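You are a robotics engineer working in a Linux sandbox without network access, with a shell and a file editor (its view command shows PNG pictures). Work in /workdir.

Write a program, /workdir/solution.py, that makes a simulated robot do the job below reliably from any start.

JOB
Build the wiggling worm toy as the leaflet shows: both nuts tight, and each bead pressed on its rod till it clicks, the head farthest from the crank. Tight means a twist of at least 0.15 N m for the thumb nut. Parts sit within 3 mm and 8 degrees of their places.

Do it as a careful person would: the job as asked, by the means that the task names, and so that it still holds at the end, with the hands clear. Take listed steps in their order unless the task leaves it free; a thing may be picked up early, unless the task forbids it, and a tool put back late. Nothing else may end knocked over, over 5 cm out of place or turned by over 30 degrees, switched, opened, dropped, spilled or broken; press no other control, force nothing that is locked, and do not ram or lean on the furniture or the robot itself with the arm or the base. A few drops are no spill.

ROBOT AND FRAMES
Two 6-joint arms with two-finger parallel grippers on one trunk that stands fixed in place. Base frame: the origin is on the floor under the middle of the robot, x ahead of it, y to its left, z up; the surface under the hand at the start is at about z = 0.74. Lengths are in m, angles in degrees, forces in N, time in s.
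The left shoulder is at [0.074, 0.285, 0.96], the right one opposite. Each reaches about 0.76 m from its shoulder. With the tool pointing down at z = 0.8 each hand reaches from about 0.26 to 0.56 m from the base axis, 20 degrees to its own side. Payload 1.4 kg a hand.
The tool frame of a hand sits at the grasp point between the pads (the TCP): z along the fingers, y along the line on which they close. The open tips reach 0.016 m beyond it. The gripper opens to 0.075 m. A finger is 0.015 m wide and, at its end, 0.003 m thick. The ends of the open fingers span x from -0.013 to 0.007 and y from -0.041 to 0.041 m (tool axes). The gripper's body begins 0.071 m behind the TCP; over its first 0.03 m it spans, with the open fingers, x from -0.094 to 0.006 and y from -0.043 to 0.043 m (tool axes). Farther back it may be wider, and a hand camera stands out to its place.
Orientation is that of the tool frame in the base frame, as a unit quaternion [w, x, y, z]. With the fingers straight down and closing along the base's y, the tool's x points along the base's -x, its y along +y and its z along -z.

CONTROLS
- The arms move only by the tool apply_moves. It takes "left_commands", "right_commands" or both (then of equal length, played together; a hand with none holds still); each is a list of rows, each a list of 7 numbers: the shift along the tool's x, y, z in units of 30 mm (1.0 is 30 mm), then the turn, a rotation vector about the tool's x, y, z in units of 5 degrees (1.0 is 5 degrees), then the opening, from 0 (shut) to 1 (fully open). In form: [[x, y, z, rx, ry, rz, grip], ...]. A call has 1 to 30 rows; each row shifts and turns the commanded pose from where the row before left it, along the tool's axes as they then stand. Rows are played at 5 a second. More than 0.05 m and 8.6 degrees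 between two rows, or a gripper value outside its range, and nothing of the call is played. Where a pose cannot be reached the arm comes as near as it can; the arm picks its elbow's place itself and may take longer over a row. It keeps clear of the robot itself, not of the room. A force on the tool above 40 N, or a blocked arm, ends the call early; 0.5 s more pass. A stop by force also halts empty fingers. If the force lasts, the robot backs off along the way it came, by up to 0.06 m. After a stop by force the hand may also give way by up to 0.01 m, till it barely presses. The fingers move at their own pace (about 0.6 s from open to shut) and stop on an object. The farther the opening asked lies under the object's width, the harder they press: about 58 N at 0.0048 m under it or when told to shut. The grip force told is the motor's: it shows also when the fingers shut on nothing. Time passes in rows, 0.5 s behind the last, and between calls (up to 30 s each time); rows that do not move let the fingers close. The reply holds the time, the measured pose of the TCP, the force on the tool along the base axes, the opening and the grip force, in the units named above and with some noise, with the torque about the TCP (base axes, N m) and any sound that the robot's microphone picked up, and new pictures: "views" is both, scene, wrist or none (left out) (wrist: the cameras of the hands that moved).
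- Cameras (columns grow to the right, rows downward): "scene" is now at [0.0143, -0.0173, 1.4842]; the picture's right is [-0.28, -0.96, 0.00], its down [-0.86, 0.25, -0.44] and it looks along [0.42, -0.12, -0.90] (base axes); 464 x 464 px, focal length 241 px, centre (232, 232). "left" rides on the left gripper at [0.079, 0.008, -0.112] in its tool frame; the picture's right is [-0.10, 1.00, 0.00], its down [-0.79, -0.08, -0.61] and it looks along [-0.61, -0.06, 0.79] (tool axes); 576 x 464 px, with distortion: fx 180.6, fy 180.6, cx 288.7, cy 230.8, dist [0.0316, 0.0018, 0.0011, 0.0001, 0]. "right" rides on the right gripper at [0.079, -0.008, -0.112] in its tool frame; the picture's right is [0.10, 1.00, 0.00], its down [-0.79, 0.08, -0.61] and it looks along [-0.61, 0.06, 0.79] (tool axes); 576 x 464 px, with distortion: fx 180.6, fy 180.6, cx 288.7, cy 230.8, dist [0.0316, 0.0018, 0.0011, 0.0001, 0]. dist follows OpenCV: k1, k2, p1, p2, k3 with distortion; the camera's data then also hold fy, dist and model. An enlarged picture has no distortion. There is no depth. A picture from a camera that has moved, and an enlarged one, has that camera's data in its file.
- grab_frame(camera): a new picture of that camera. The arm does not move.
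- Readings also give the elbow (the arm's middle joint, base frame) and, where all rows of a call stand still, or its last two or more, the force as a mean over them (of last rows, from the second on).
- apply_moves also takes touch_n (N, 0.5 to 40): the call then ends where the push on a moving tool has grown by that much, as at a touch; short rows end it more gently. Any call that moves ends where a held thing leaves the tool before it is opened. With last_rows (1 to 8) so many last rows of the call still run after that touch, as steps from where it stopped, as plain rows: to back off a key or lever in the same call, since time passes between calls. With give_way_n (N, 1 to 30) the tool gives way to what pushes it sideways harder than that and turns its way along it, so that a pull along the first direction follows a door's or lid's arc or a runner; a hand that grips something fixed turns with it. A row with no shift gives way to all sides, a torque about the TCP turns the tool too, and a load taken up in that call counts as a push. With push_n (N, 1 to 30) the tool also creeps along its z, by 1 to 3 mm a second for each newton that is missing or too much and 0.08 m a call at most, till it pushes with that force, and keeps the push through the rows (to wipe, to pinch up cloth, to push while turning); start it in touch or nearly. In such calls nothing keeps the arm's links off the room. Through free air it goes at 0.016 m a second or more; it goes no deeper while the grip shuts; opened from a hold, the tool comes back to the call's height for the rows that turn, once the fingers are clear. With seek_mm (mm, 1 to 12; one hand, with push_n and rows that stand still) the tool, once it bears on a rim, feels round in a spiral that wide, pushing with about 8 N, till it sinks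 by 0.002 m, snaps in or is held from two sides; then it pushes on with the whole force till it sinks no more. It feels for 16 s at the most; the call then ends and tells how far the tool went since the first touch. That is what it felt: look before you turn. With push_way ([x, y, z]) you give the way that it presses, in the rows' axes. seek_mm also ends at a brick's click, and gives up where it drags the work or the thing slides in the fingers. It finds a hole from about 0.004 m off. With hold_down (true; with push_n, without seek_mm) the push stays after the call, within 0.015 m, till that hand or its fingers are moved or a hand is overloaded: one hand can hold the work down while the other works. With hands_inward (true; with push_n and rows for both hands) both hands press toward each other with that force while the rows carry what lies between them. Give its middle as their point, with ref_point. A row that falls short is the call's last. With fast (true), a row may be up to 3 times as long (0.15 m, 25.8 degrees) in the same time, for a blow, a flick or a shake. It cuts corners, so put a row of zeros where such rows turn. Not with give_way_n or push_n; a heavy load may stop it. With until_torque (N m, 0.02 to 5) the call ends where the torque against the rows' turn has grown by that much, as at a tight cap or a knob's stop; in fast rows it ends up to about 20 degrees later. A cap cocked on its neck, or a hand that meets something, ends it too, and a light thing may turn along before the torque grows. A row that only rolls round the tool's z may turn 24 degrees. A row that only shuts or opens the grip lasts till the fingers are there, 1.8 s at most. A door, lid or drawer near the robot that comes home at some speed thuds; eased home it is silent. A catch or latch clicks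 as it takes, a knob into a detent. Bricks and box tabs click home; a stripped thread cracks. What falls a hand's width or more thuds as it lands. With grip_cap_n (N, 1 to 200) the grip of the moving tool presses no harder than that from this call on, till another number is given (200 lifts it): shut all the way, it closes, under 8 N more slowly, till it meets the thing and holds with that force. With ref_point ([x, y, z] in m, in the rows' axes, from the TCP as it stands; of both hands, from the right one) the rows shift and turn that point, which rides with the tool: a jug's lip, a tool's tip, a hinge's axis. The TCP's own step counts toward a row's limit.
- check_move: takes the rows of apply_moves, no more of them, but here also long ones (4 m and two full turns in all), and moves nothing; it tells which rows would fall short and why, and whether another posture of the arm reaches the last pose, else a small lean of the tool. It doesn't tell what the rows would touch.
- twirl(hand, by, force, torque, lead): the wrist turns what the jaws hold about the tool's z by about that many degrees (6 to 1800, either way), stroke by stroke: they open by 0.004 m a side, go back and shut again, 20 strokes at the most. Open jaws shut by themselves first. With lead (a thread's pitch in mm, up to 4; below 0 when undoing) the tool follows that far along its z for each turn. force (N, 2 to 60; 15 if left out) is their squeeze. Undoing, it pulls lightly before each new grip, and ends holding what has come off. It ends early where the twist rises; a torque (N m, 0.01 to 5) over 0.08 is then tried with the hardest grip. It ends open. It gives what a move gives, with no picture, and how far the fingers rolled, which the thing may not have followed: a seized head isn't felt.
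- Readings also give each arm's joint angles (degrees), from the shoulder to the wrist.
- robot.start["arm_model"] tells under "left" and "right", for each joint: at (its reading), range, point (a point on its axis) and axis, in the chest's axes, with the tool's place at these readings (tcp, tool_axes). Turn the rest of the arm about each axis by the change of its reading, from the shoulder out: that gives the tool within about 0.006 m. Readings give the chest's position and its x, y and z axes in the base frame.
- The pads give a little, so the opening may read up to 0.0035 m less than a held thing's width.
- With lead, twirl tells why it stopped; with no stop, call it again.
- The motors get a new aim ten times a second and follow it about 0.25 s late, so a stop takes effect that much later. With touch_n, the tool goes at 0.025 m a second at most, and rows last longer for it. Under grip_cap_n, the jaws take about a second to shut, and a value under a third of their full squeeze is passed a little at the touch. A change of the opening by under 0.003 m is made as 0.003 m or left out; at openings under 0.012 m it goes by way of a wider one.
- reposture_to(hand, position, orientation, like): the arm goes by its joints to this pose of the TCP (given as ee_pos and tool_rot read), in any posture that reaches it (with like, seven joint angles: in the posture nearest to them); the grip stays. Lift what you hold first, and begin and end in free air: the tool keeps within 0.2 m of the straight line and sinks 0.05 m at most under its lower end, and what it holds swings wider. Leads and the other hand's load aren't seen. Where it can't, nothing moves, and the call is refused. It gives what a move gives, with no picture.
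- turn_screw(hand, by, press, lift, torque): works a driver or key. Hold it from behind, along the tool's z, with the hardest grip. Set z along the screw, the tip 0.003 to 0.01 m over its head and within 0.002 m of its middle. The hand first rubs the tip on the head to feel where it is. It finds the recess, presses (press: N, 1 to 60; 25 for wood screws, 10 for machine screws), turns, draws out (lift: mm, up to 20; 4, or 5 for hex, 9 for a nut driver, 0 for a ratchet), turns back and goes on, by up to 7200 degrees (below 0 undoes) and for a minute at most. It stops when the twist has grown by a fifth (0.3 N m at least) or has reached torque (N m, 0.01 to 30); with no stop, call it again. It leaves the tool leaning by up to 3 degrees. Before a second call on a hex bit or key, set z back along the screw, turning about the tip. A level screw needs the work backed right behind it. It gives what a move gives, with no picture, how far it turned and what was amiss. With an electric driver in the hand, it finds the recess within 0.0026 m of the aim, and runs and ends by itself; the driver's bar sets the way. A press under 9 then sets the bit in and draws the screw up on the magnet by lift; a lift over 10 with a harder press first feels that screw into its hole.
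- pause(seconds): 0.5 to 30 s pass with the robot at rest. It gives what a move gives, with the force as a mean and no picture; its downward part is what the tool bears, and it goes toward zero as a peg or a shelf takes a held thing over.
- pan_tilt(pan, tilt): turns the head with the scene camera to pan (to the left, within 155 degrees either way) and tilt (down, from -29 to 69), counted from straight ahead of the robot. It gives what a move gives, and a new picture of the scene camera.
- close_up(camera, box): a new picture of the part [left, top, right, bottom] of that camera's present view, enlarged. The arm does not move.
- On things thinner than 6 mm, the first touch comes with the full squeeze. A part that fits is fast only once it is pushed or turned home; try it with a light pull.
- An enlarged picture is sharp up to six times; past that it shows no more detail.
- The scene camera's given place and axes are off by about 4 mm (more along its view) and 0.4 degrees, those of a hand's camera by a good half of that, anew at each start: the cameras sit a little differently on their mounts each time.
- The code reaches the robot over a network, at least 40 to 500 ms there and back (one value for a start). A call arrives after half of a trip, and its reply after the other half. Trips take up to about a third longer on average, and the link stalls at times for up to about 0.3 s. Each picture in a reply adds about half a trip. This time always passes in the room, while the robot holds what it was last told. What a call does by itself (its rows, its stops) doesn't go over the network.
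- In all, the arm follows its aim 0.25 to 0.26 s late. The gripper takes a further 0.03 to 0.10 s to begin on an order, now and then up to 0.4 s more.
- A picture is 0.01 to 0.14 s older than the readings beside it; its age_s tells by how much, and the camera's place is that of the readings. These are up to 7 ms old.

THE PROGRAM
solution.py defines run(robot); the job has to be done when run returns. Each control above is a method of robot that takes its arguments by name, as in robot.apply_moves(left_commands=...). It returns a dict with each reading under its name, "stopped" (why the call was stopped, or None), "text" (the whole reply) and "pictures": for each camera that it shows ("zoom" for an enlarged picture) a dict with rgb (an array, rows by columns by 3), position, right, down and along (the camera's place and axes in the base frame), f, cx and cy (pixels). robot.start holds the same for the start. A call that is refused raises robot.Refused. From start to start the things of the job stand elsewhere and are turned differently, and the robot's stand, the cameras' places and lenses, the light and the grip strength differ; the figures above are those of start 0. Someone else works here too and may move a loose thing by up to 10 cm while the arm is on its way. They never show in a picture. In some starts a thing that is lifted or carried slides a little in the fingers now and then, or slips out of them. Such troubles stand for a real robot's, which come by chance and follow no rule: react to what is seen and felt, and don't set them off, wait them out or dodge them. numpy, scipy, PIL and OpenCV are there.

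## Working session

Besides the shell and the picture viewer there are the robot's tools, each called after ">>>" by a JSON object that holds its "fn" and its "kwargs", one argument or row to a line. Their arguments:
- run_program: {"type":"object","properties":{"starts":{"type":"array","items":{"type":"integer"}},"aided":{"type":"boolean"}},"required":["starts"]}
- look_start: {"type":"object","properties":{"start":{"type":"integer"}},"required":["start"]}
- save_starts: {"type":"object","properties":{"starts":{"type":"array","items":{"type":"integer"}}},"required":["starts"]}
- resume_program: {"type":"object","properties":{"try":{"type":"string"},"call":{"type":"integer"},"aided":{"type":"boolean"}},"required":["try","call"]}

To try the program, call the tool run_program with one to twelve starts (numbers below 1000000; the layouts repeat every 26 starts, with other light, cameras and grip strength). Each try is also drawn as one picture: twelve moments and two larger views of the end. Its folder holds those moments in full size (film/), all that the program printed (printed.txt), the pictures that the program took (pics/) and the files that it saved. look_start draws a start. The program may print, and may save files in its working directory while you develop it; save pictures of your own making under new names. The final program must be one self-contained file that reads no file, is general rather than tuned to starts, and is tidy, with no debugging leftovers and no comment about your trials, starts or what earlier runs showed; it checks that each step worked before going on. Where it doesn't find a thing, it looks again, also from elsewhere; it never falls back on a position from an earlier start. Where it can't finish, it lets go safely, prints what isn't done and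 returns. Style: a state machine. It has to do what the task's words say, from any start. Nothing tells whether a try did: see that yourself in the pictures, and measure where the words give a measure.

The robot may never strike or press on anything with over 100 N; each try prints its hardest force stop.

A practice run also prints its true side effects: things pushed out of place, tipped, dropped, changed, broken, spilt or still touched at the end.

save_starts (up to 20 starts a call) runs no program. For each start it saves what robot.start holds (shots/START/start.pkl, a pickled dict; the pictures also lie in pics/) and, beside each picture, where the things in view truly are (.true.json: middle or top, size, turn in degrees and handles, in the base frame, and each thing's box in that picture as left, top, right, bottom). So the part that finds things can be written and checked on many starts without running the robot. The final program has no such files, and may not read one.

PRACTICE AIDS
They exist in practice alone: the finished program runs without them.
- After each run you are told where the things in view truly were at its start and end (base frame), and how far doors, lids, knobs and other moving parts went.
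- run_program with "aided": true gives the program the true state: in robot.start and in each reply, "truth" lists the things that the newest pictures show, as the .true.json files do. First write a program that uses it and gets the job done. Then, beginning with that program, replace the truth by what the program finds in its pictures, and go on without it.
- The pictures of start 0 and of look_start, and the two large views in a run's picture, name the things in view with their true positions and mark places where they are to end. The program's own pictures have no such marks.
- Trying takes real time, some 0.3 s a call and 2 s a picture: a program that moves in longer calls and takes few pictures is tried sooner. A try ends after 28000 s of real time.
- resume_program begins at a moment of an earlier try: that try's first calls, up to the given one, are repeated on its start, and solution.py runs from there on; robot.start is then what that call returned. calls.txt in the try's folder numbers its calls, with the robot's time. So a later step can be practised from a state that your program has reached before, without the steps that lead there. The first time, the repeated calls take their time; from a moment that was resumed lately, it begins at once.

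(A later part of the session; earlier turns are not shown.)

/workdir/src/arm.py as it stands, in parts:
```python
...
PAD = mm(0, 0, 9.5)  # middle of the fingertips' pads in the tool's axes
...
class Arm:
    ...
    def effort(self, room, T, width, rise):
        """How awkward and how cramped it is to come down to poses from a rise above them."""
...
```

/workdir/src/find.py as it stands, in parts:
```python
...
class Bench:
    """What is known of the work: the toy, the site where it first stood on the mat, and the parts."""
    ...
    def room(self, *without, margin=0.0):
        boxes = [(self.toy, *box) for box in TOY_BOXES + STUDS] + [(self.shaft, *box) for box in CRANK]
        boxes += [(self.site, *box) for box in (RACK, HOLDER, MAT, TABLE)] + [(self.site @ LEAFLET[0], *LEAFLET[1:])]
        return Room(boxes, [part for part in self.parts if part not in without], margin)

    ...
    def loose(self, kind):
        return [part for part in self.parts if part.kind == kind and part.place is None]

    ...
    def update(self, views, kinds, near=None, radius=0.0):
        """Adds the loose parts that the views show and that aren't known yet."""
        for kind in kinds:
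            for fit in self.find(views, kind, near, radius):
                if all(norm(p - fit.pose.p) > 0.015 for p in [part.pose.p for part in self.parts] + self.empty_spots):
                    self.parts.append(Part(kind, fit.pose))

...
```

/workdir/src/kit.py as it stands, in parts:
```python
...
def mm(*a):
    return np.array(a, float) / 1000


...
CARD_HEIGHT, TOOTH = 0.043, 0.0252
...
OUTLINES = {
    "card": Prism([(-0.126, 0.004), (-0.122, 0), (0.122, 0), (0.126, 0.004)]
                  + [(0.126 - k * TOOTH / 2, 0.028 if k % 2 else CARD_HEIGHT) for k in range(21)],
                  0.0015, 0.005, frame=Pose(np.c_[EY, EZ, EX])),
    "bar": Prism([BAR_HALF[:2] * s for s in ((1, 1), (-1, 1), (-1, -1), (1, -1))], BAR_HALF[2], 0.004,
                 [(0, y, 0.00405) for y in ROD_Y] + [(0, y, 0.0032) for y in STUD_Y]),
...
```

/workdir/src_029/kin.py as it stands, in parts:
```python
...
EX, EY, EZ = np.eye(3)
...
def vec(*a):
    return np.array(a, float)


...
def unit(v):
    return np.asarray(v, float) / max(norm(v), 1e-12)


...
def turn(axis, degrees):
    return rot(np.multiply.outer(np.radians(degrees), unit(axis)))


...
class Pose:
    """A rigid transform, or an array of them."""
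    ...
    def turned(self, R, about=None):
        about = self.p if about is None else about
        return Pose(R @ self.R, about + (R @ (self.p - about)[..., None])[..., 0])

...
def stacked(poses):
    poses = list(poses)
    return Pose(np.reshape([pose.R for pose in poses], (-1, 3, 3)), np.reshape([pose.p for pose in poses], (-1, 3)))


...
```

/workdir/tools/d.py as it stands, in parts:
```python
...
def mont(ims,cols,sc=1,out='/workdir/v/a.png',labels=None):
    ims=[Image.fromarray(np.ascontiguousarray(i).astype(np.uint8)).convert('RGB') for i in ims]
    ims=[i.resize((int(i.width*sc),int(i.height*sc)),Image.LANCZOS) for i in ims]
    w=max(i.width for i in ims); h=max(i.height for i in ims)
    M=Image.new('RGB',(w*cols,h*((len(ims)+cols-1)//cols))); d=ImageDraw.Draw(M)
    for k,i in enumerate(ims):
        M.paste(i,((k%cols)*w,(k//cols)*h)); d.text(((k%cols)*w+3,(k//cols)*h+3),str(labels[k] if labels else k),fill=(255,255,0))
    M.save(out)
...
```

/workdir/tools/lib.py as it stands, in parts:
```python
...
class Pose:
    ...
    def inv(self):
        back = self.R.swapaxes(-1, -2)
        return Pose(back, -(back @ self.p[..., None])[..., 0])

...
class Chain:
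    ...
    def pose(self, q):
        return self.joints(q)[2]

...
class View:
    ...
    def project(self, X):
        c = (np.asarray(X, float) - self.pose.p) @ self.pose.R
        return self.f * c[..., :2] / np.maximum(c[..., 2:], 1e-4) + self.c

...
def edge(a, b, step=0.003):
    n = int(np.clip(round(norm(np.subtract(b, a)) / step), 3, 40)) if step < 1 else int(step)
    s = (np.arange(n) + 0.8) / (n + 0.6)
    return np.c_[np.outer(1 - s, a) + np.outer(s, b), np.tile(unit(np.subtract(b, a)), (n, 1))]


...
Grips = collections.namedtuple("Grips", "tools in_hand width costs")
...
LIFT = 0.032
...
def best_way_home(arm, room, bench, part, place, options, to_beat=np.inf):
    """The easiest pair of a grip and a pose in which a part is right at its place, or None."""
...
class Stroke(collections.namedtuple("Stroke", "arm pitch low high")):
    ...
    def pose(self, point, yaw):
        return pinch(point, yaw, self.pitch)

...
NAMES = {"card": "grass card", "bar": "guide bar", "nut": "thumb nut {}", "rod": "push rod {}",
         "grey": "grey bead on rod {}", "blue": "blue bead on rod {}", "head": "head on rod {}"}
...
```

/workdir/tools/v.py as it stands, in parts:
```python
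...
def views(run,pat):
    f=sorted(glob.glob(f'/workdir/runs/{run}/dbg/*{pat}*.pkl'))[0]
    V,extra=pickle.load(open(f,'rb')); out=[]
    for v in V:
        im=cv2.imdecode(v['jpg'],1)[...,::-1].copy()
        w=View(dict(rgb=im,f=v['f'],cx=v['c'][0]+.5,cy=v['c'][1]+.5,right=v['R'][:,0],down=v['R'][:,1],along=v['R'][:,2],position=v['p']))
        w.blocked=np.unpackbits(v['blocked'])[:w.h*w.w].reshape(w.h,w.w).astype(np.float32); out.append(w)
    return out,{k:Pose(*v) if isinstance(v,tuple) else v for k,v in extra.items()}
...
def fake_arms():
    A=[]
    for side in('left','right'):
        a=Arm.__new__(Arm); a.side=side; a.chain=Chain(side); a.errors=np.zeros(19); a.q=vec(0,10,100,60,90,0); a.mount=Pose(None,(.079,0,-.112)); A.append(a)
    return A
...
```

```bash
cd /workdir; for s in 9 35 61 18 44 70 1 4 13; do echo "== $s"; grep -hE "   plan |gripped|TRUE|lever|MAT|TROUBLE|RISE|NO ROUTE|in hand" runs/030_start$s/log.txt | awk -F'[][ ]' '/in hand/{n++} n<3' | cut -c1-130 | sed 's/  */ /g' | head -14 | tr '\n' ';'; echo; done
```

```text
== 9
[54 82] plan right 7.953 at [100.14 -0.14 2.93] [ 16. 76. 32. 45. 61. -75.] pitch [32.52 16. ] ;[63 98] gripped 2.7 [2.94 1.36 3.82] 23.1;[64 98] TRUE [([0.655, -0.062, 0.776], 16, -90.0)];[66 101] TRUE [([0.648, -0.06, 0.794], 20, -93.0)];[66 101] lever [-5.69 6.36 27.66] [-9.72 6.19 33.97] 2.5 22.8 [ 2.8 0.9 -1.5];[68 103] TRUE [([0.639, -0.061, 0.822], 19, -93.0)];[68 103] lever [-13.46 4.41 52.74] [-13.85 6.21 48.39] 2.5 22.6 [-1.3 -0.7 -0.3];[71 105] in hand [ 0.25 -1.43 0.05] [-3.1 0.66 2.13] 0.037 0.657 88 0.844;[75 109] in hand [-0.96 -0.05 0.14] [ 0.03 -0.67 0.05] 0.001 0.781 239 0.781;
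== 35
[54 74] plan right 7.954 at [100.28 -0.17 2.96] [ 16. 76. 32. 45. 61. -75.] pitch [32.52 16. ] ;[65 90] gripped 7.6 [ 6.24 -0.99 0.54] 4.8;[66 90] TRUE [([0.658, -0.063, 0.774], 6, -90.0)];[68 93] TRUE [([0.655, -0.062, 0.781], 9, -91.0)];[68 93] lever [ 0.3 0.48 28.51] [-9.73 6.17 33.97] 2.8 23.3 [ 0.3 -0.7 -2.8];[70 96] TRUE [([0.655, -0.061, 0.782], 10, -91.0)];[70 96] lever [-1.79 2.77 31.71] [-13.87 6.18 48.39] 2.8 22.6 [ 2.2 -0.5 -3.1];[73 97] in hand [-0.77 0.01 -0. ] [ 0.47 -0.67 -0.29] -0.005 0.258 32 0.361;[73 97] RISE 20 -1000.0;[75 102] TROUBLE Hindered("the right arm can't get where it has to");[77 104] MAT 15.271 5.631 0.823 [1324. 1. 0.18 584. 740. ];[79 104] in hand [-0.99 -1.16 -0.05] [-0.18 1.35 0.33] 0.006 0.168 50 0.681;
== 61
[48 66] plan right 8.053 at [100.29 -0.24 2.92] [ 15. 76. 32. 45. 61. -75.] pitch [32.52 16. ] ;[59 83] gripped 5.6 [2.43 1.2 1.08] 2.1;[60 83] TRUE [([0.657, -0.063, 0.774], 10, -90.0)];[62 86] TRUE [([0.655, -0.061, 0.783], 15, -91.0)];[62 86] lever [-5.05 4.05 30.93] [-9.73 6.17 33.97] 2.6 6.0 [ 7. 1.3 -0.8];[65 87] in hand [-0.01 0.54 0.11] [-0.56 -1.19 -0.58] -0.01 0.144 19 0.544;[65 87] RISE 20 -1000.0;[67 93] TROUBLE Hindered("the right arm can't get where it has to");[71 94] in hand [-0.64 -1.91 0.17] [-0.53 2.9 1.75] 0.03 0.21 69 0.608;
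== 18
[31 54] plan right 8.959 at [100.4 -0.08 2.91] [ 16. 74. 37. 41. 63. -73.] pitch [32.13 18. ] ;[42 71] gripped 6.2 [2.83 0.63 0.02] 2.7;[43 71] TRUE [([0.657, -0.013, 0.774], 10, -90.0)];[45 74] TRUE [([0.651, -0.009, 0.787], 21, -93.0)];[45 74] lever [-10.28 7.26 27.2 ] [-13.07 6.69 40.28] 2.8 6.1 [-3.2 -2.6 -1.7];[47 77] TRUE [([0.641, -0.01, 0.805], 21, -93.0)];[47 77] lever [-20.11 6.77 48.23] [-17.7 6.71 54.55] 2.8 5.5 [-0.1 0.9 -1. ];[50 78] in hand [ 0.21 -0.32 0.35] [-0.22 0.67 -0.01] -0.0 0.787 70 0.831;[54 83] in hand [-0.29 -0.23 2.37] [-0.83 1.55 0.56] 0.01 0.625 175 0.747;
== 44
[35 60] plan right 8.875 at [98.91 -0.15 2.81] [ 19. 77. 31. 43. 64. -70.] pitch [32.13 18. ] ;[47 80] gripped 2.7 [-0.1 2.55 1.25] 24.5;[48 80] TRUE [([0.655, -0.013, 0.777], 18, -90.0)];[50 83] TRUE [([0.644, -0.014, 0.797], 20, -94.0)];[50 83] lever [-14.48 4.76 32.42] [-12.01 6.4 36.95] 2.5 24.6 [ 0.4 -0.8 0.1];[53 85] in hand [-0.46 -0.14 0.08] [-0.78 -0.98 0.79] 0.014 0.325 40 0.84;[53 85] RISE 12 -1000.0;[58 91] in hand [-2.39 -0.18 -1.25] [ 0.05 -2.06 0.21] 0.004 0.726 199 0.774;
== 70
[31 51] plan right 8.449 at [98.67 -0.06 2.74] [ 16. 75. 33. 45. 62. -73.] pitch [32.52 16. ] ;[40 66] gripped 4.5 [ 3.29 0.06 -0.38] 4.0;[41 66] TRUE [([0.655, -0.014, 0.778], 11, -90.0)];[43 71] TRUE [([0.65, -0.009, 0.79], 19, -93.0)];[43 71] lever [-10.53 6.31 40.62] [-11.78 6.45 40.72] 3.0 5.8 [ 0.2 -0.5 -0.5];[46 72] in hand [ 0.66 -0.51 0.05] [-0.43 1.79 -0.03] -0.0 0.733 63 0.727;[46 72] RISE 36 -1000.0;[49 78] MAT 1.179 0.119 0.101 [1389. 1. 0.17 671. 718. ];[51 78] in hand [0.95 0.21 0.37] [ 0.12 -0.32 -0.19] -0.003 0.254 72 0.778;
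== 1
[31 55] plan right 5.451 at [100.32 -0.05 2.97] [ 11. 73. 35. 59. 57. -80.] pitch [33.62 8. ] ;[43 74] gripped 3.0 [-0.56 0.29 4.95] 7.6;[44 74] TRUE [([0.608, -0.112, 0.774], 7, -90.0)];[46 77] TRUE [([0.612, -0.114, 0.799], 8, -91.0)];[46 77] lever [-4.48 6.52 33.84] [-4.88 6.19 35. ] 3.0 4.5 [-6.3 -2.7 -0.1];[49 78] in hand [-0.58 -0.31 -0.02] [-0.57 -0.78 -0.56] -0.01 0.451 64 0.842;[53 84] in hand [-0.05 -0.01 -0.11] [ 0.03 -0.28 0.26] 0.004 0.784 265 0.781;
== 4
[32 56] plan left 4.948 at [100.27 -0.13 2.89] [ 19. 71. 38. 49. 61. -70.] pitch [33.62 -8. ] ;[41 70] gripped 3.0 [ 1.09 0.84 -3.87] 6.5;[42 70] TRUE [([0.608, 0.037, 0.774], 7, -90.0)];[44 73] TRUE [([0.594, 0.037, 0.803], 10, -89.0)];[44 73] lever [-9.94 -4.28 31.58] [-4.89 -6.18 35. ] 2.8 5.8 [ 1.2 -1. -1. ];[47 74] in hand [ 1.56 -0.08 -0.51] [-0.07 -0.76 0.05] 0.001 0.707 82 0.719;[51 78] in hand [-0.38 -0.02 -0.14] [-0.03 -0.38 -0.08] -0.001 0.767 221 0.767;
== 13
[32 66] plan left 5.05 at [100.28 -0.11 2.91] [ 11. 72. 40. 55. 55. -69.] pitch [33.62 -8. ] ;[43 86] gripped 2.8 [-0.14 -0.31 -3.26] 6.2;[44 86] TRUE [([0.608, 0.087, 0.774], 7, -90.0)];[46 90] TRUE [([0.606, 0.089, 0.798], 12, -89.0)];[46 90] lever [-7.98 -3.99 28.64] [-4.91 -6.17 35. ] 2.8 6.4 [-0.2 0. -1.5];[48 93] TRUE [([0.606, 0.082, 0.828], 13, -89.0)];[48 93] lever [-6.45 -4.11 55.11] [-7. -6.17 49.85] 2.8 6.5 [-1. 1.4 1.4];[51 95] in hand [-0.9 0.23 0.21] [0.08 0.43 0.38] 0.007 0.373 44 0.603;[55 100] in hand [-1.69 -0.84 0.96] [-0.03 -0.71 -0.04] -0.001 0.78 227 0.581;
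```

View /workdir/runs/030_start35/film.png

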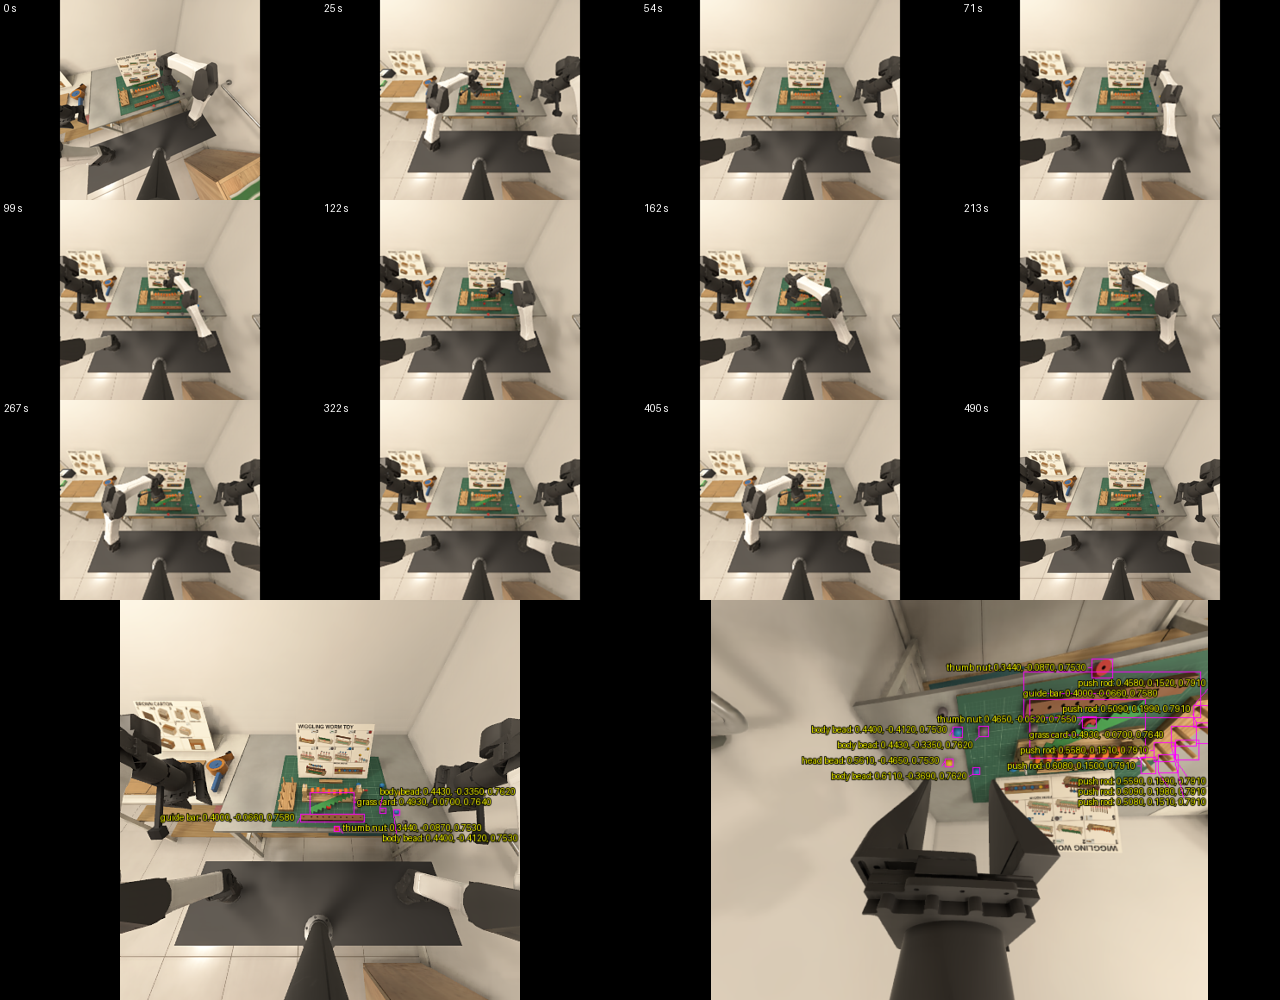

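```bash
cd /workdir; tools/l1 030_start61 65 130 "look|toy|miss" 1500; tools/l1 030_start35 73 125 "look|toy" 1500; cd tools; cat > t.py <<'E'
from v import *
from d import mont
ims=[];lab=[]
for run in ('030_start61','030_start35'):
    fs=sorted(glob.glob(f'/workdir/runs/{run}/dbg/*hand_card*'))
    V,e=views(run,os.path.basename(sorted(glob.glob(f'/workdir/runs/{run}/dbg/*lever*'))[-1])[:-4]); ims.append(V[0].rgb); lab.append(run)
    for f,k in ((fs[0],0),(fs[1],0),(fs[1],1)):
        V,e=views(run,os.path.basename(f)[:-4]); v=V[k]; im=np.ascontiguousarray(v.rgb).copy()
        rows,seen=OUTLINES['card'](e['pose'].inv()@v.pose.p)
        for p in v.project(e['pose']@rows[seen,:3]): cv2.circle(im,tuple(int(x) for x in np.clip(p,-1e4,1e4)),1,(255,0,255),-1)
        ims.append(im[::-1,::-1] if k==0 else im); lab.append(f[-18:])
mont(ims,4,.7,labels=lab)
E
python3 t.py
```

```text
65 in hand [-0.01 0.54 0.11] [-0.56 -1.19 -0.58] -0.01 0.144 19 0.544; 65 INSERT ; 65 RISE 20 -1000.0; 67 TROUBLE Hindered("the right arm can't get where it has to"); 67 RECOVER ; 67 INSERT ; 71 in hand [-0.64 -1.91 0.17] [-0.53 2.9 1.75] 0.03 0.21 69 0.608; 74 hover [2.67 -0.07 22.84] [1.4 -0.07 22.95]; 91 in hand [0.27 0.08 1.08] [-0.05 -4.53 0.19] 0.003 0.624 217 0.626; 96 hover [0.82 -1.42 24.46] [0.34 -1.42 24.57]; 114 in hand [-0.27 0.08 1.26] [0.17 -4.47 -0.32] -0.006 0.684 242 0.675; 118 hover [-2.08 -0.74 24.87] [-1.47 -0.74 25.17]; 
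73 in hand [-0.77 0.01 -0.] [0.47 -0.67 -0.29] -0.005 0.258 32 0.361; 73 INSERT ; 73 RISE 20 -1000.0; 75 TEXT heard: thud, thud, thud; 75 TROUBLE Hindered("the right arm can't get where it has to"); 75 RECOVER ; 75 INSERT ; 77 MAT 15.271 5.631 0.823 [1324. 1. 0.18 584. 740.]; 79 in hand [-0.99 -1.16 -0.05] [-0.18 1.35 0.33] 0.006 0.168 50 0.681; 84 hover [1.46 0.12 26.76] [2.35 0.12 26.62]; 85 miss [1.39 0.11 21.] [1.61 0.11 20.4] entry 21.7; 87 miss [1.13 -1.03 19.92] [1.06 -1.02 18.73] entry 21.7; 88 miss [-0.08 0.94 16.08] [0.37 0.94 15.93] entry 21.7; 89 miss [2.07 1.28 8.01] [1.89 1.28 6.35] entry 21.7; 90 miss [2.99 1.68 4.29] [2.05 1.69 1.69] entry 21.7; 91 miss [2.32 1.99 4.48] [1.93 2.01 1.77] entry 21.7; 93 miss [-2.82 2.87 1.81] [-0.49 2.89 -0.4] entry 21.7; 94 miss [-0.97 0.78 1.16] [0.11 0.79 -1.04] entry 21.7; 94 miss [-0.97 0.78 1.16] [0.11 0.79 -1.04] entry 21.7; 97 in hand [0.74 -0.2 0.51] [-0.83 2.86 -0.49] -0.009 0.163 47 0.38; 97 miss [-2.33 2.8 1.74] [0.87 2.81 -0.63] entry 21.7; 97 RELEASE ; 101 seen card [1.05 1.26 0.53] [1.58 0.2 0.23] 0.052 18; 101 TROUBLE Hindered("the part isn't seen at its place"); 101 RECOVER ; 103 CHOOSE [('card', 0)]; 103 SEARCH ; 107 seen card [0.85 0.71 0.03] [0.36 -0.18 0.17] 0.055 19; 117 find card [0.]; 119 find card [0.]; 121 find card [0.]; 123 find card [0.]; 
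```

View /workdir/v/a.png

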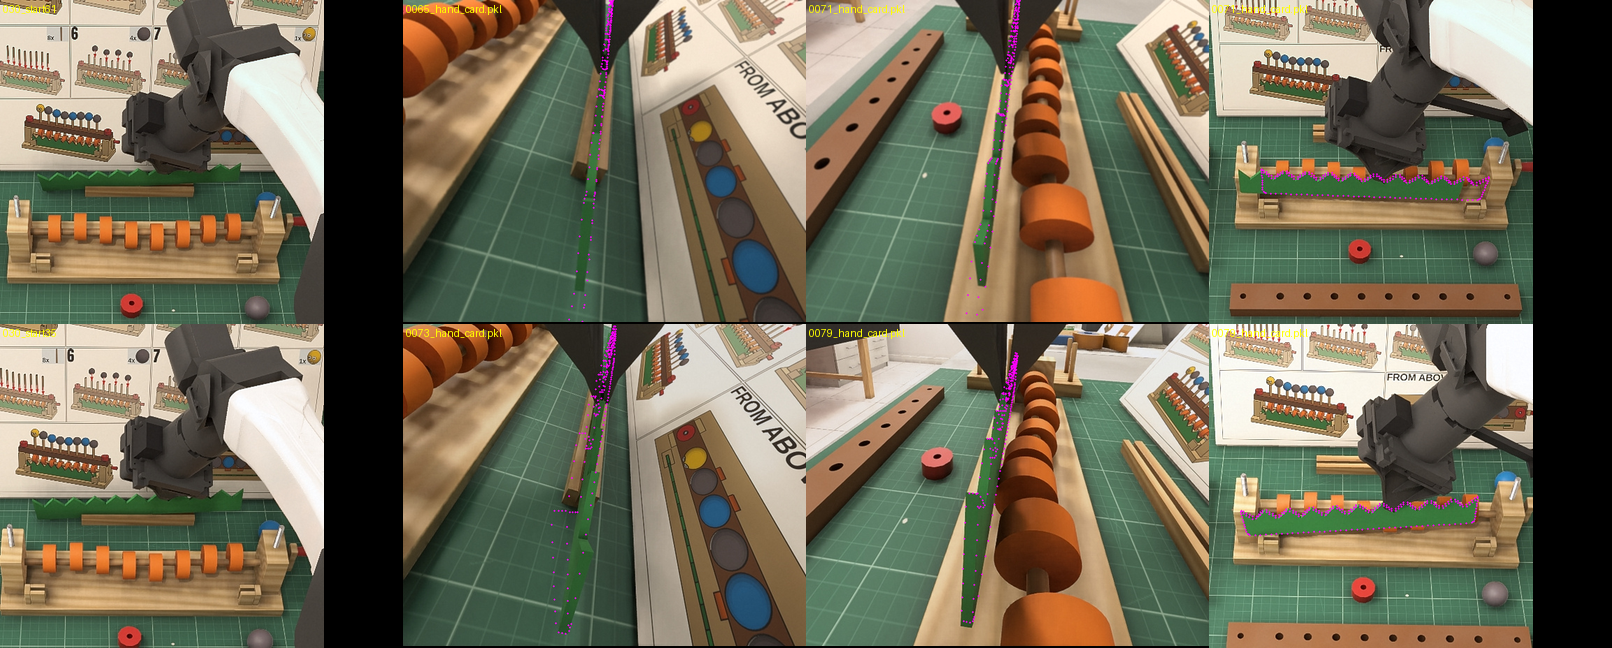

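```bash
cd /workdir
cd tools; sed -n '/^def tool_axes/,/^$/p' ../src/kin.py; cat > t.py <<'E'
from v import *
lib.log=lambda *a:0
A=fake_arms()
for run in ['029_start96','029_start87','029_start95']:
    V,e=views(run,'survey'); b=Bench(e['toy']); b.update(V,NAMES)
    card=b.loose('card')[0]; print(run,card.pose.p); room=b.room(card)
    for lean in (4,8):
      for pitch in (28,34,40,46,52,58):
        out=[]
        for k in (-2,-1,0,1,2):
            r='  -  '
            for skew in range(0,41,2):
                pose=card.pose@Pose().turned(turn(EY,-lean),mm(0,0,5)); point=pose@vec(0,k*TOOTH,.026)
                pose=pose.turned(turn(pose.R[:,2],-skew),point)
                T=[]
                for s in (1,-1):
                    y=pose.R@(s*EX); z=unit(y[2]*y-EZ); T.append(Pose(np.c_[np.cross(y,z),y,z],point)@Pose(turn(EY,-pitch))@Pose(None,-PAD))
                T=stacked(T); o=Grips(T,T.inv()@stacked([pose,pose]),.003,vec(0,0)); arm=A[1]
                t=o._replace(costs=arm.effort(room,T,.03,LIFT))
                if not np.isfinite(t.costs).any(): continue
                p=best_way_home(arm,room,b,card,0,t)
                if p: r=f'{skew:2d}:{p.cost:.1f}'; break
                else: r=f'{skew:2d}:noH'; break
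            out.append(r)
        print('  lean',lean,'pitch',pitch,*out,sep='  ')
E
python3 t.py
```

```text
def tool_axes(yaw, pitch, lean=0.0):
    """Fingers down, pitched about the closing line, leaned across it, then turned about the vertical."""
    return turn(EZ, yaw) @ turn(EX, lean) @ turn(EY, -pitch) @ DOWN

029_start96 [ 0.66 -0.01  0.75]
  lean  4  pitch  28    -      -      -      -      -  
  lean  4  pitch  34    -      -      -      -      -  
  lean  4  pitch  40    -      -      -      -      -  
  lean  4  pitch  46  18:noH    -      -      -      -  
  lean  4  pitch  52  14:noH    -      -      -      -  
  lean  4  pitch  58  16:noH  12:noH    -      -      -  
  lean  8  pitch  28    -      -      -      -      -  
  lean  8  pitch  34    -      -      -      -      -  
  lean  8  pitch  40  18:4.1    -      -      -      -  
  lean  8  pitch  46  12:noH    -      -      -      -  
  lean  8  pitch  52  10:noH  10:noH    -      -      -  
  lean  8  pitch  58    -      -      -      -      -  
029_start87 [ 0.66 -0.06  0.75]
  lean  4  pitch  28    -      -      -      -      -  
  lean  4  pitch  34    -      -      -      -      -  
  lean  4  pitch  40    -      -      -      -      -  
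  lean  4  pitch  46  18:noH    -      -      -      -  
  lean  4  pitch  52  14:noH  14:noH    -      -      -  
  lean  4  pitch  58  12:noH  12:noH    -      -      -  
  lean  8  pitch  28    -      -      -      -      -  
  lean  8  pitch  34    -      -      -      -      -  
  lean  8  pitch  40  16:4.1    -      -      -      -  
  lean  8  pitch  46  12:noH  12:noH    -      -      -  
  lean  8  pitch  52  10:noH  10:noH  10:noH  12:noH    -  
  lean  8  pitch  58    -      -      -      -      -  
029_start95 [ 0.61 -0.06  0.75]
  lean  4  pitch  28  12:3.1  18:3.5  32:3.1    -      -  
  lean  4  pitch  34   4:3.6   8:3.0  12:noH  18:3.0  28:3.6
  lean  4  pitch  40   2:noH   2:noH   4:noH   8:noH  12:3.6
  lean  4  pitch  46   0:noH   0:noH   2:noH   4:noH   6:noH
  lean  4  pitch  52   0:noH   0:noH    -     4:noH   2:noH
  lean  4  pitch  58   0:noH    -      -      -     0:noH
  lean  8  pitch  28   0:2.6   0:3.2   6:noH  22:3.4    -  
  lean  8  pitch  34   0:2.6   0:2.6   0:noH   4:3.2  10:3.9
  lean  8  pitch  40   0:noH   0:noH   0:noH   0:noH   2:noH
  lean  8  pitch  46   0:noH   0:noH   0:noH   0:noH   0:noH
  lean  8  pitch  52   0:noH   4:noH    -     4:noH   0:noH
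  lean  8  pitch  58    -      -      -      -      -  
```

```bash
cd /workdir && wc -l src/* && cat tools/t.py
```

```text
   405 src/arm.py
    66 src/bead.py
   124 src/dev.py
   367 src/find.py
   155 src/fit.py
     7 src/head.py
   686 src/job.py
   164 src/kin.py
   179 src/kit.py
   201 src/plan.py
   190 src/view.py
  2544 total
from v import *
lib.log=lambda *a:0
A=fake_arms()
for run in ['029_start96','029_start87','029_start95']:
    V,e=views(run,'survey'); b=Bench(e['toy']); b.update(V,NAMES)
    card=b.loose('card')[0]; print(run,card.pose.p); room=b.room(card)
    for lean in (4,8):
      for pitch in (28,34,40,46,52,58):
        out=[]
        for k in (-2,-1,0,1,2):
            r='  -  '
            for skew in range(0,41,2):
                pose=card.pose@Pose().turned(turn(EY,-lean),mm(0,0,5)); point=pose@vec(0,k*TOOTH,.026)
                pose=pose.turned(turn(pose.R[:,2],-skew),point)
                T=[]
                for s in (1,-1):
                    y=pose.R@(s*EX); z=unit(y[2]*y-EZ); T.append(Pose(np.c_[np.cross(y,z),y,z],point)@Pose(turn(EY,-pitch))@Pose(None,-PAD))
                T=stacked(T); o=Grips(T,T.inv()@stacked([pose,pose]),.003,vec(0,0)); arm=A[1]
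                t=o._replace(costs=arm.effort(room,T,.03,LIFT))
                if not np.isfinite(t.costs).any(): continue
                p=best_way_home(arm,room,b,card,0,t)
                if p: r=f'{skew:2d}:{p.cost:.1f}'; break
                else: r=f'{skew:2d}:noH'; break
            out.append(r)
        print('  lean',lean,'pitch',pitch,*out,sep='  ')
```

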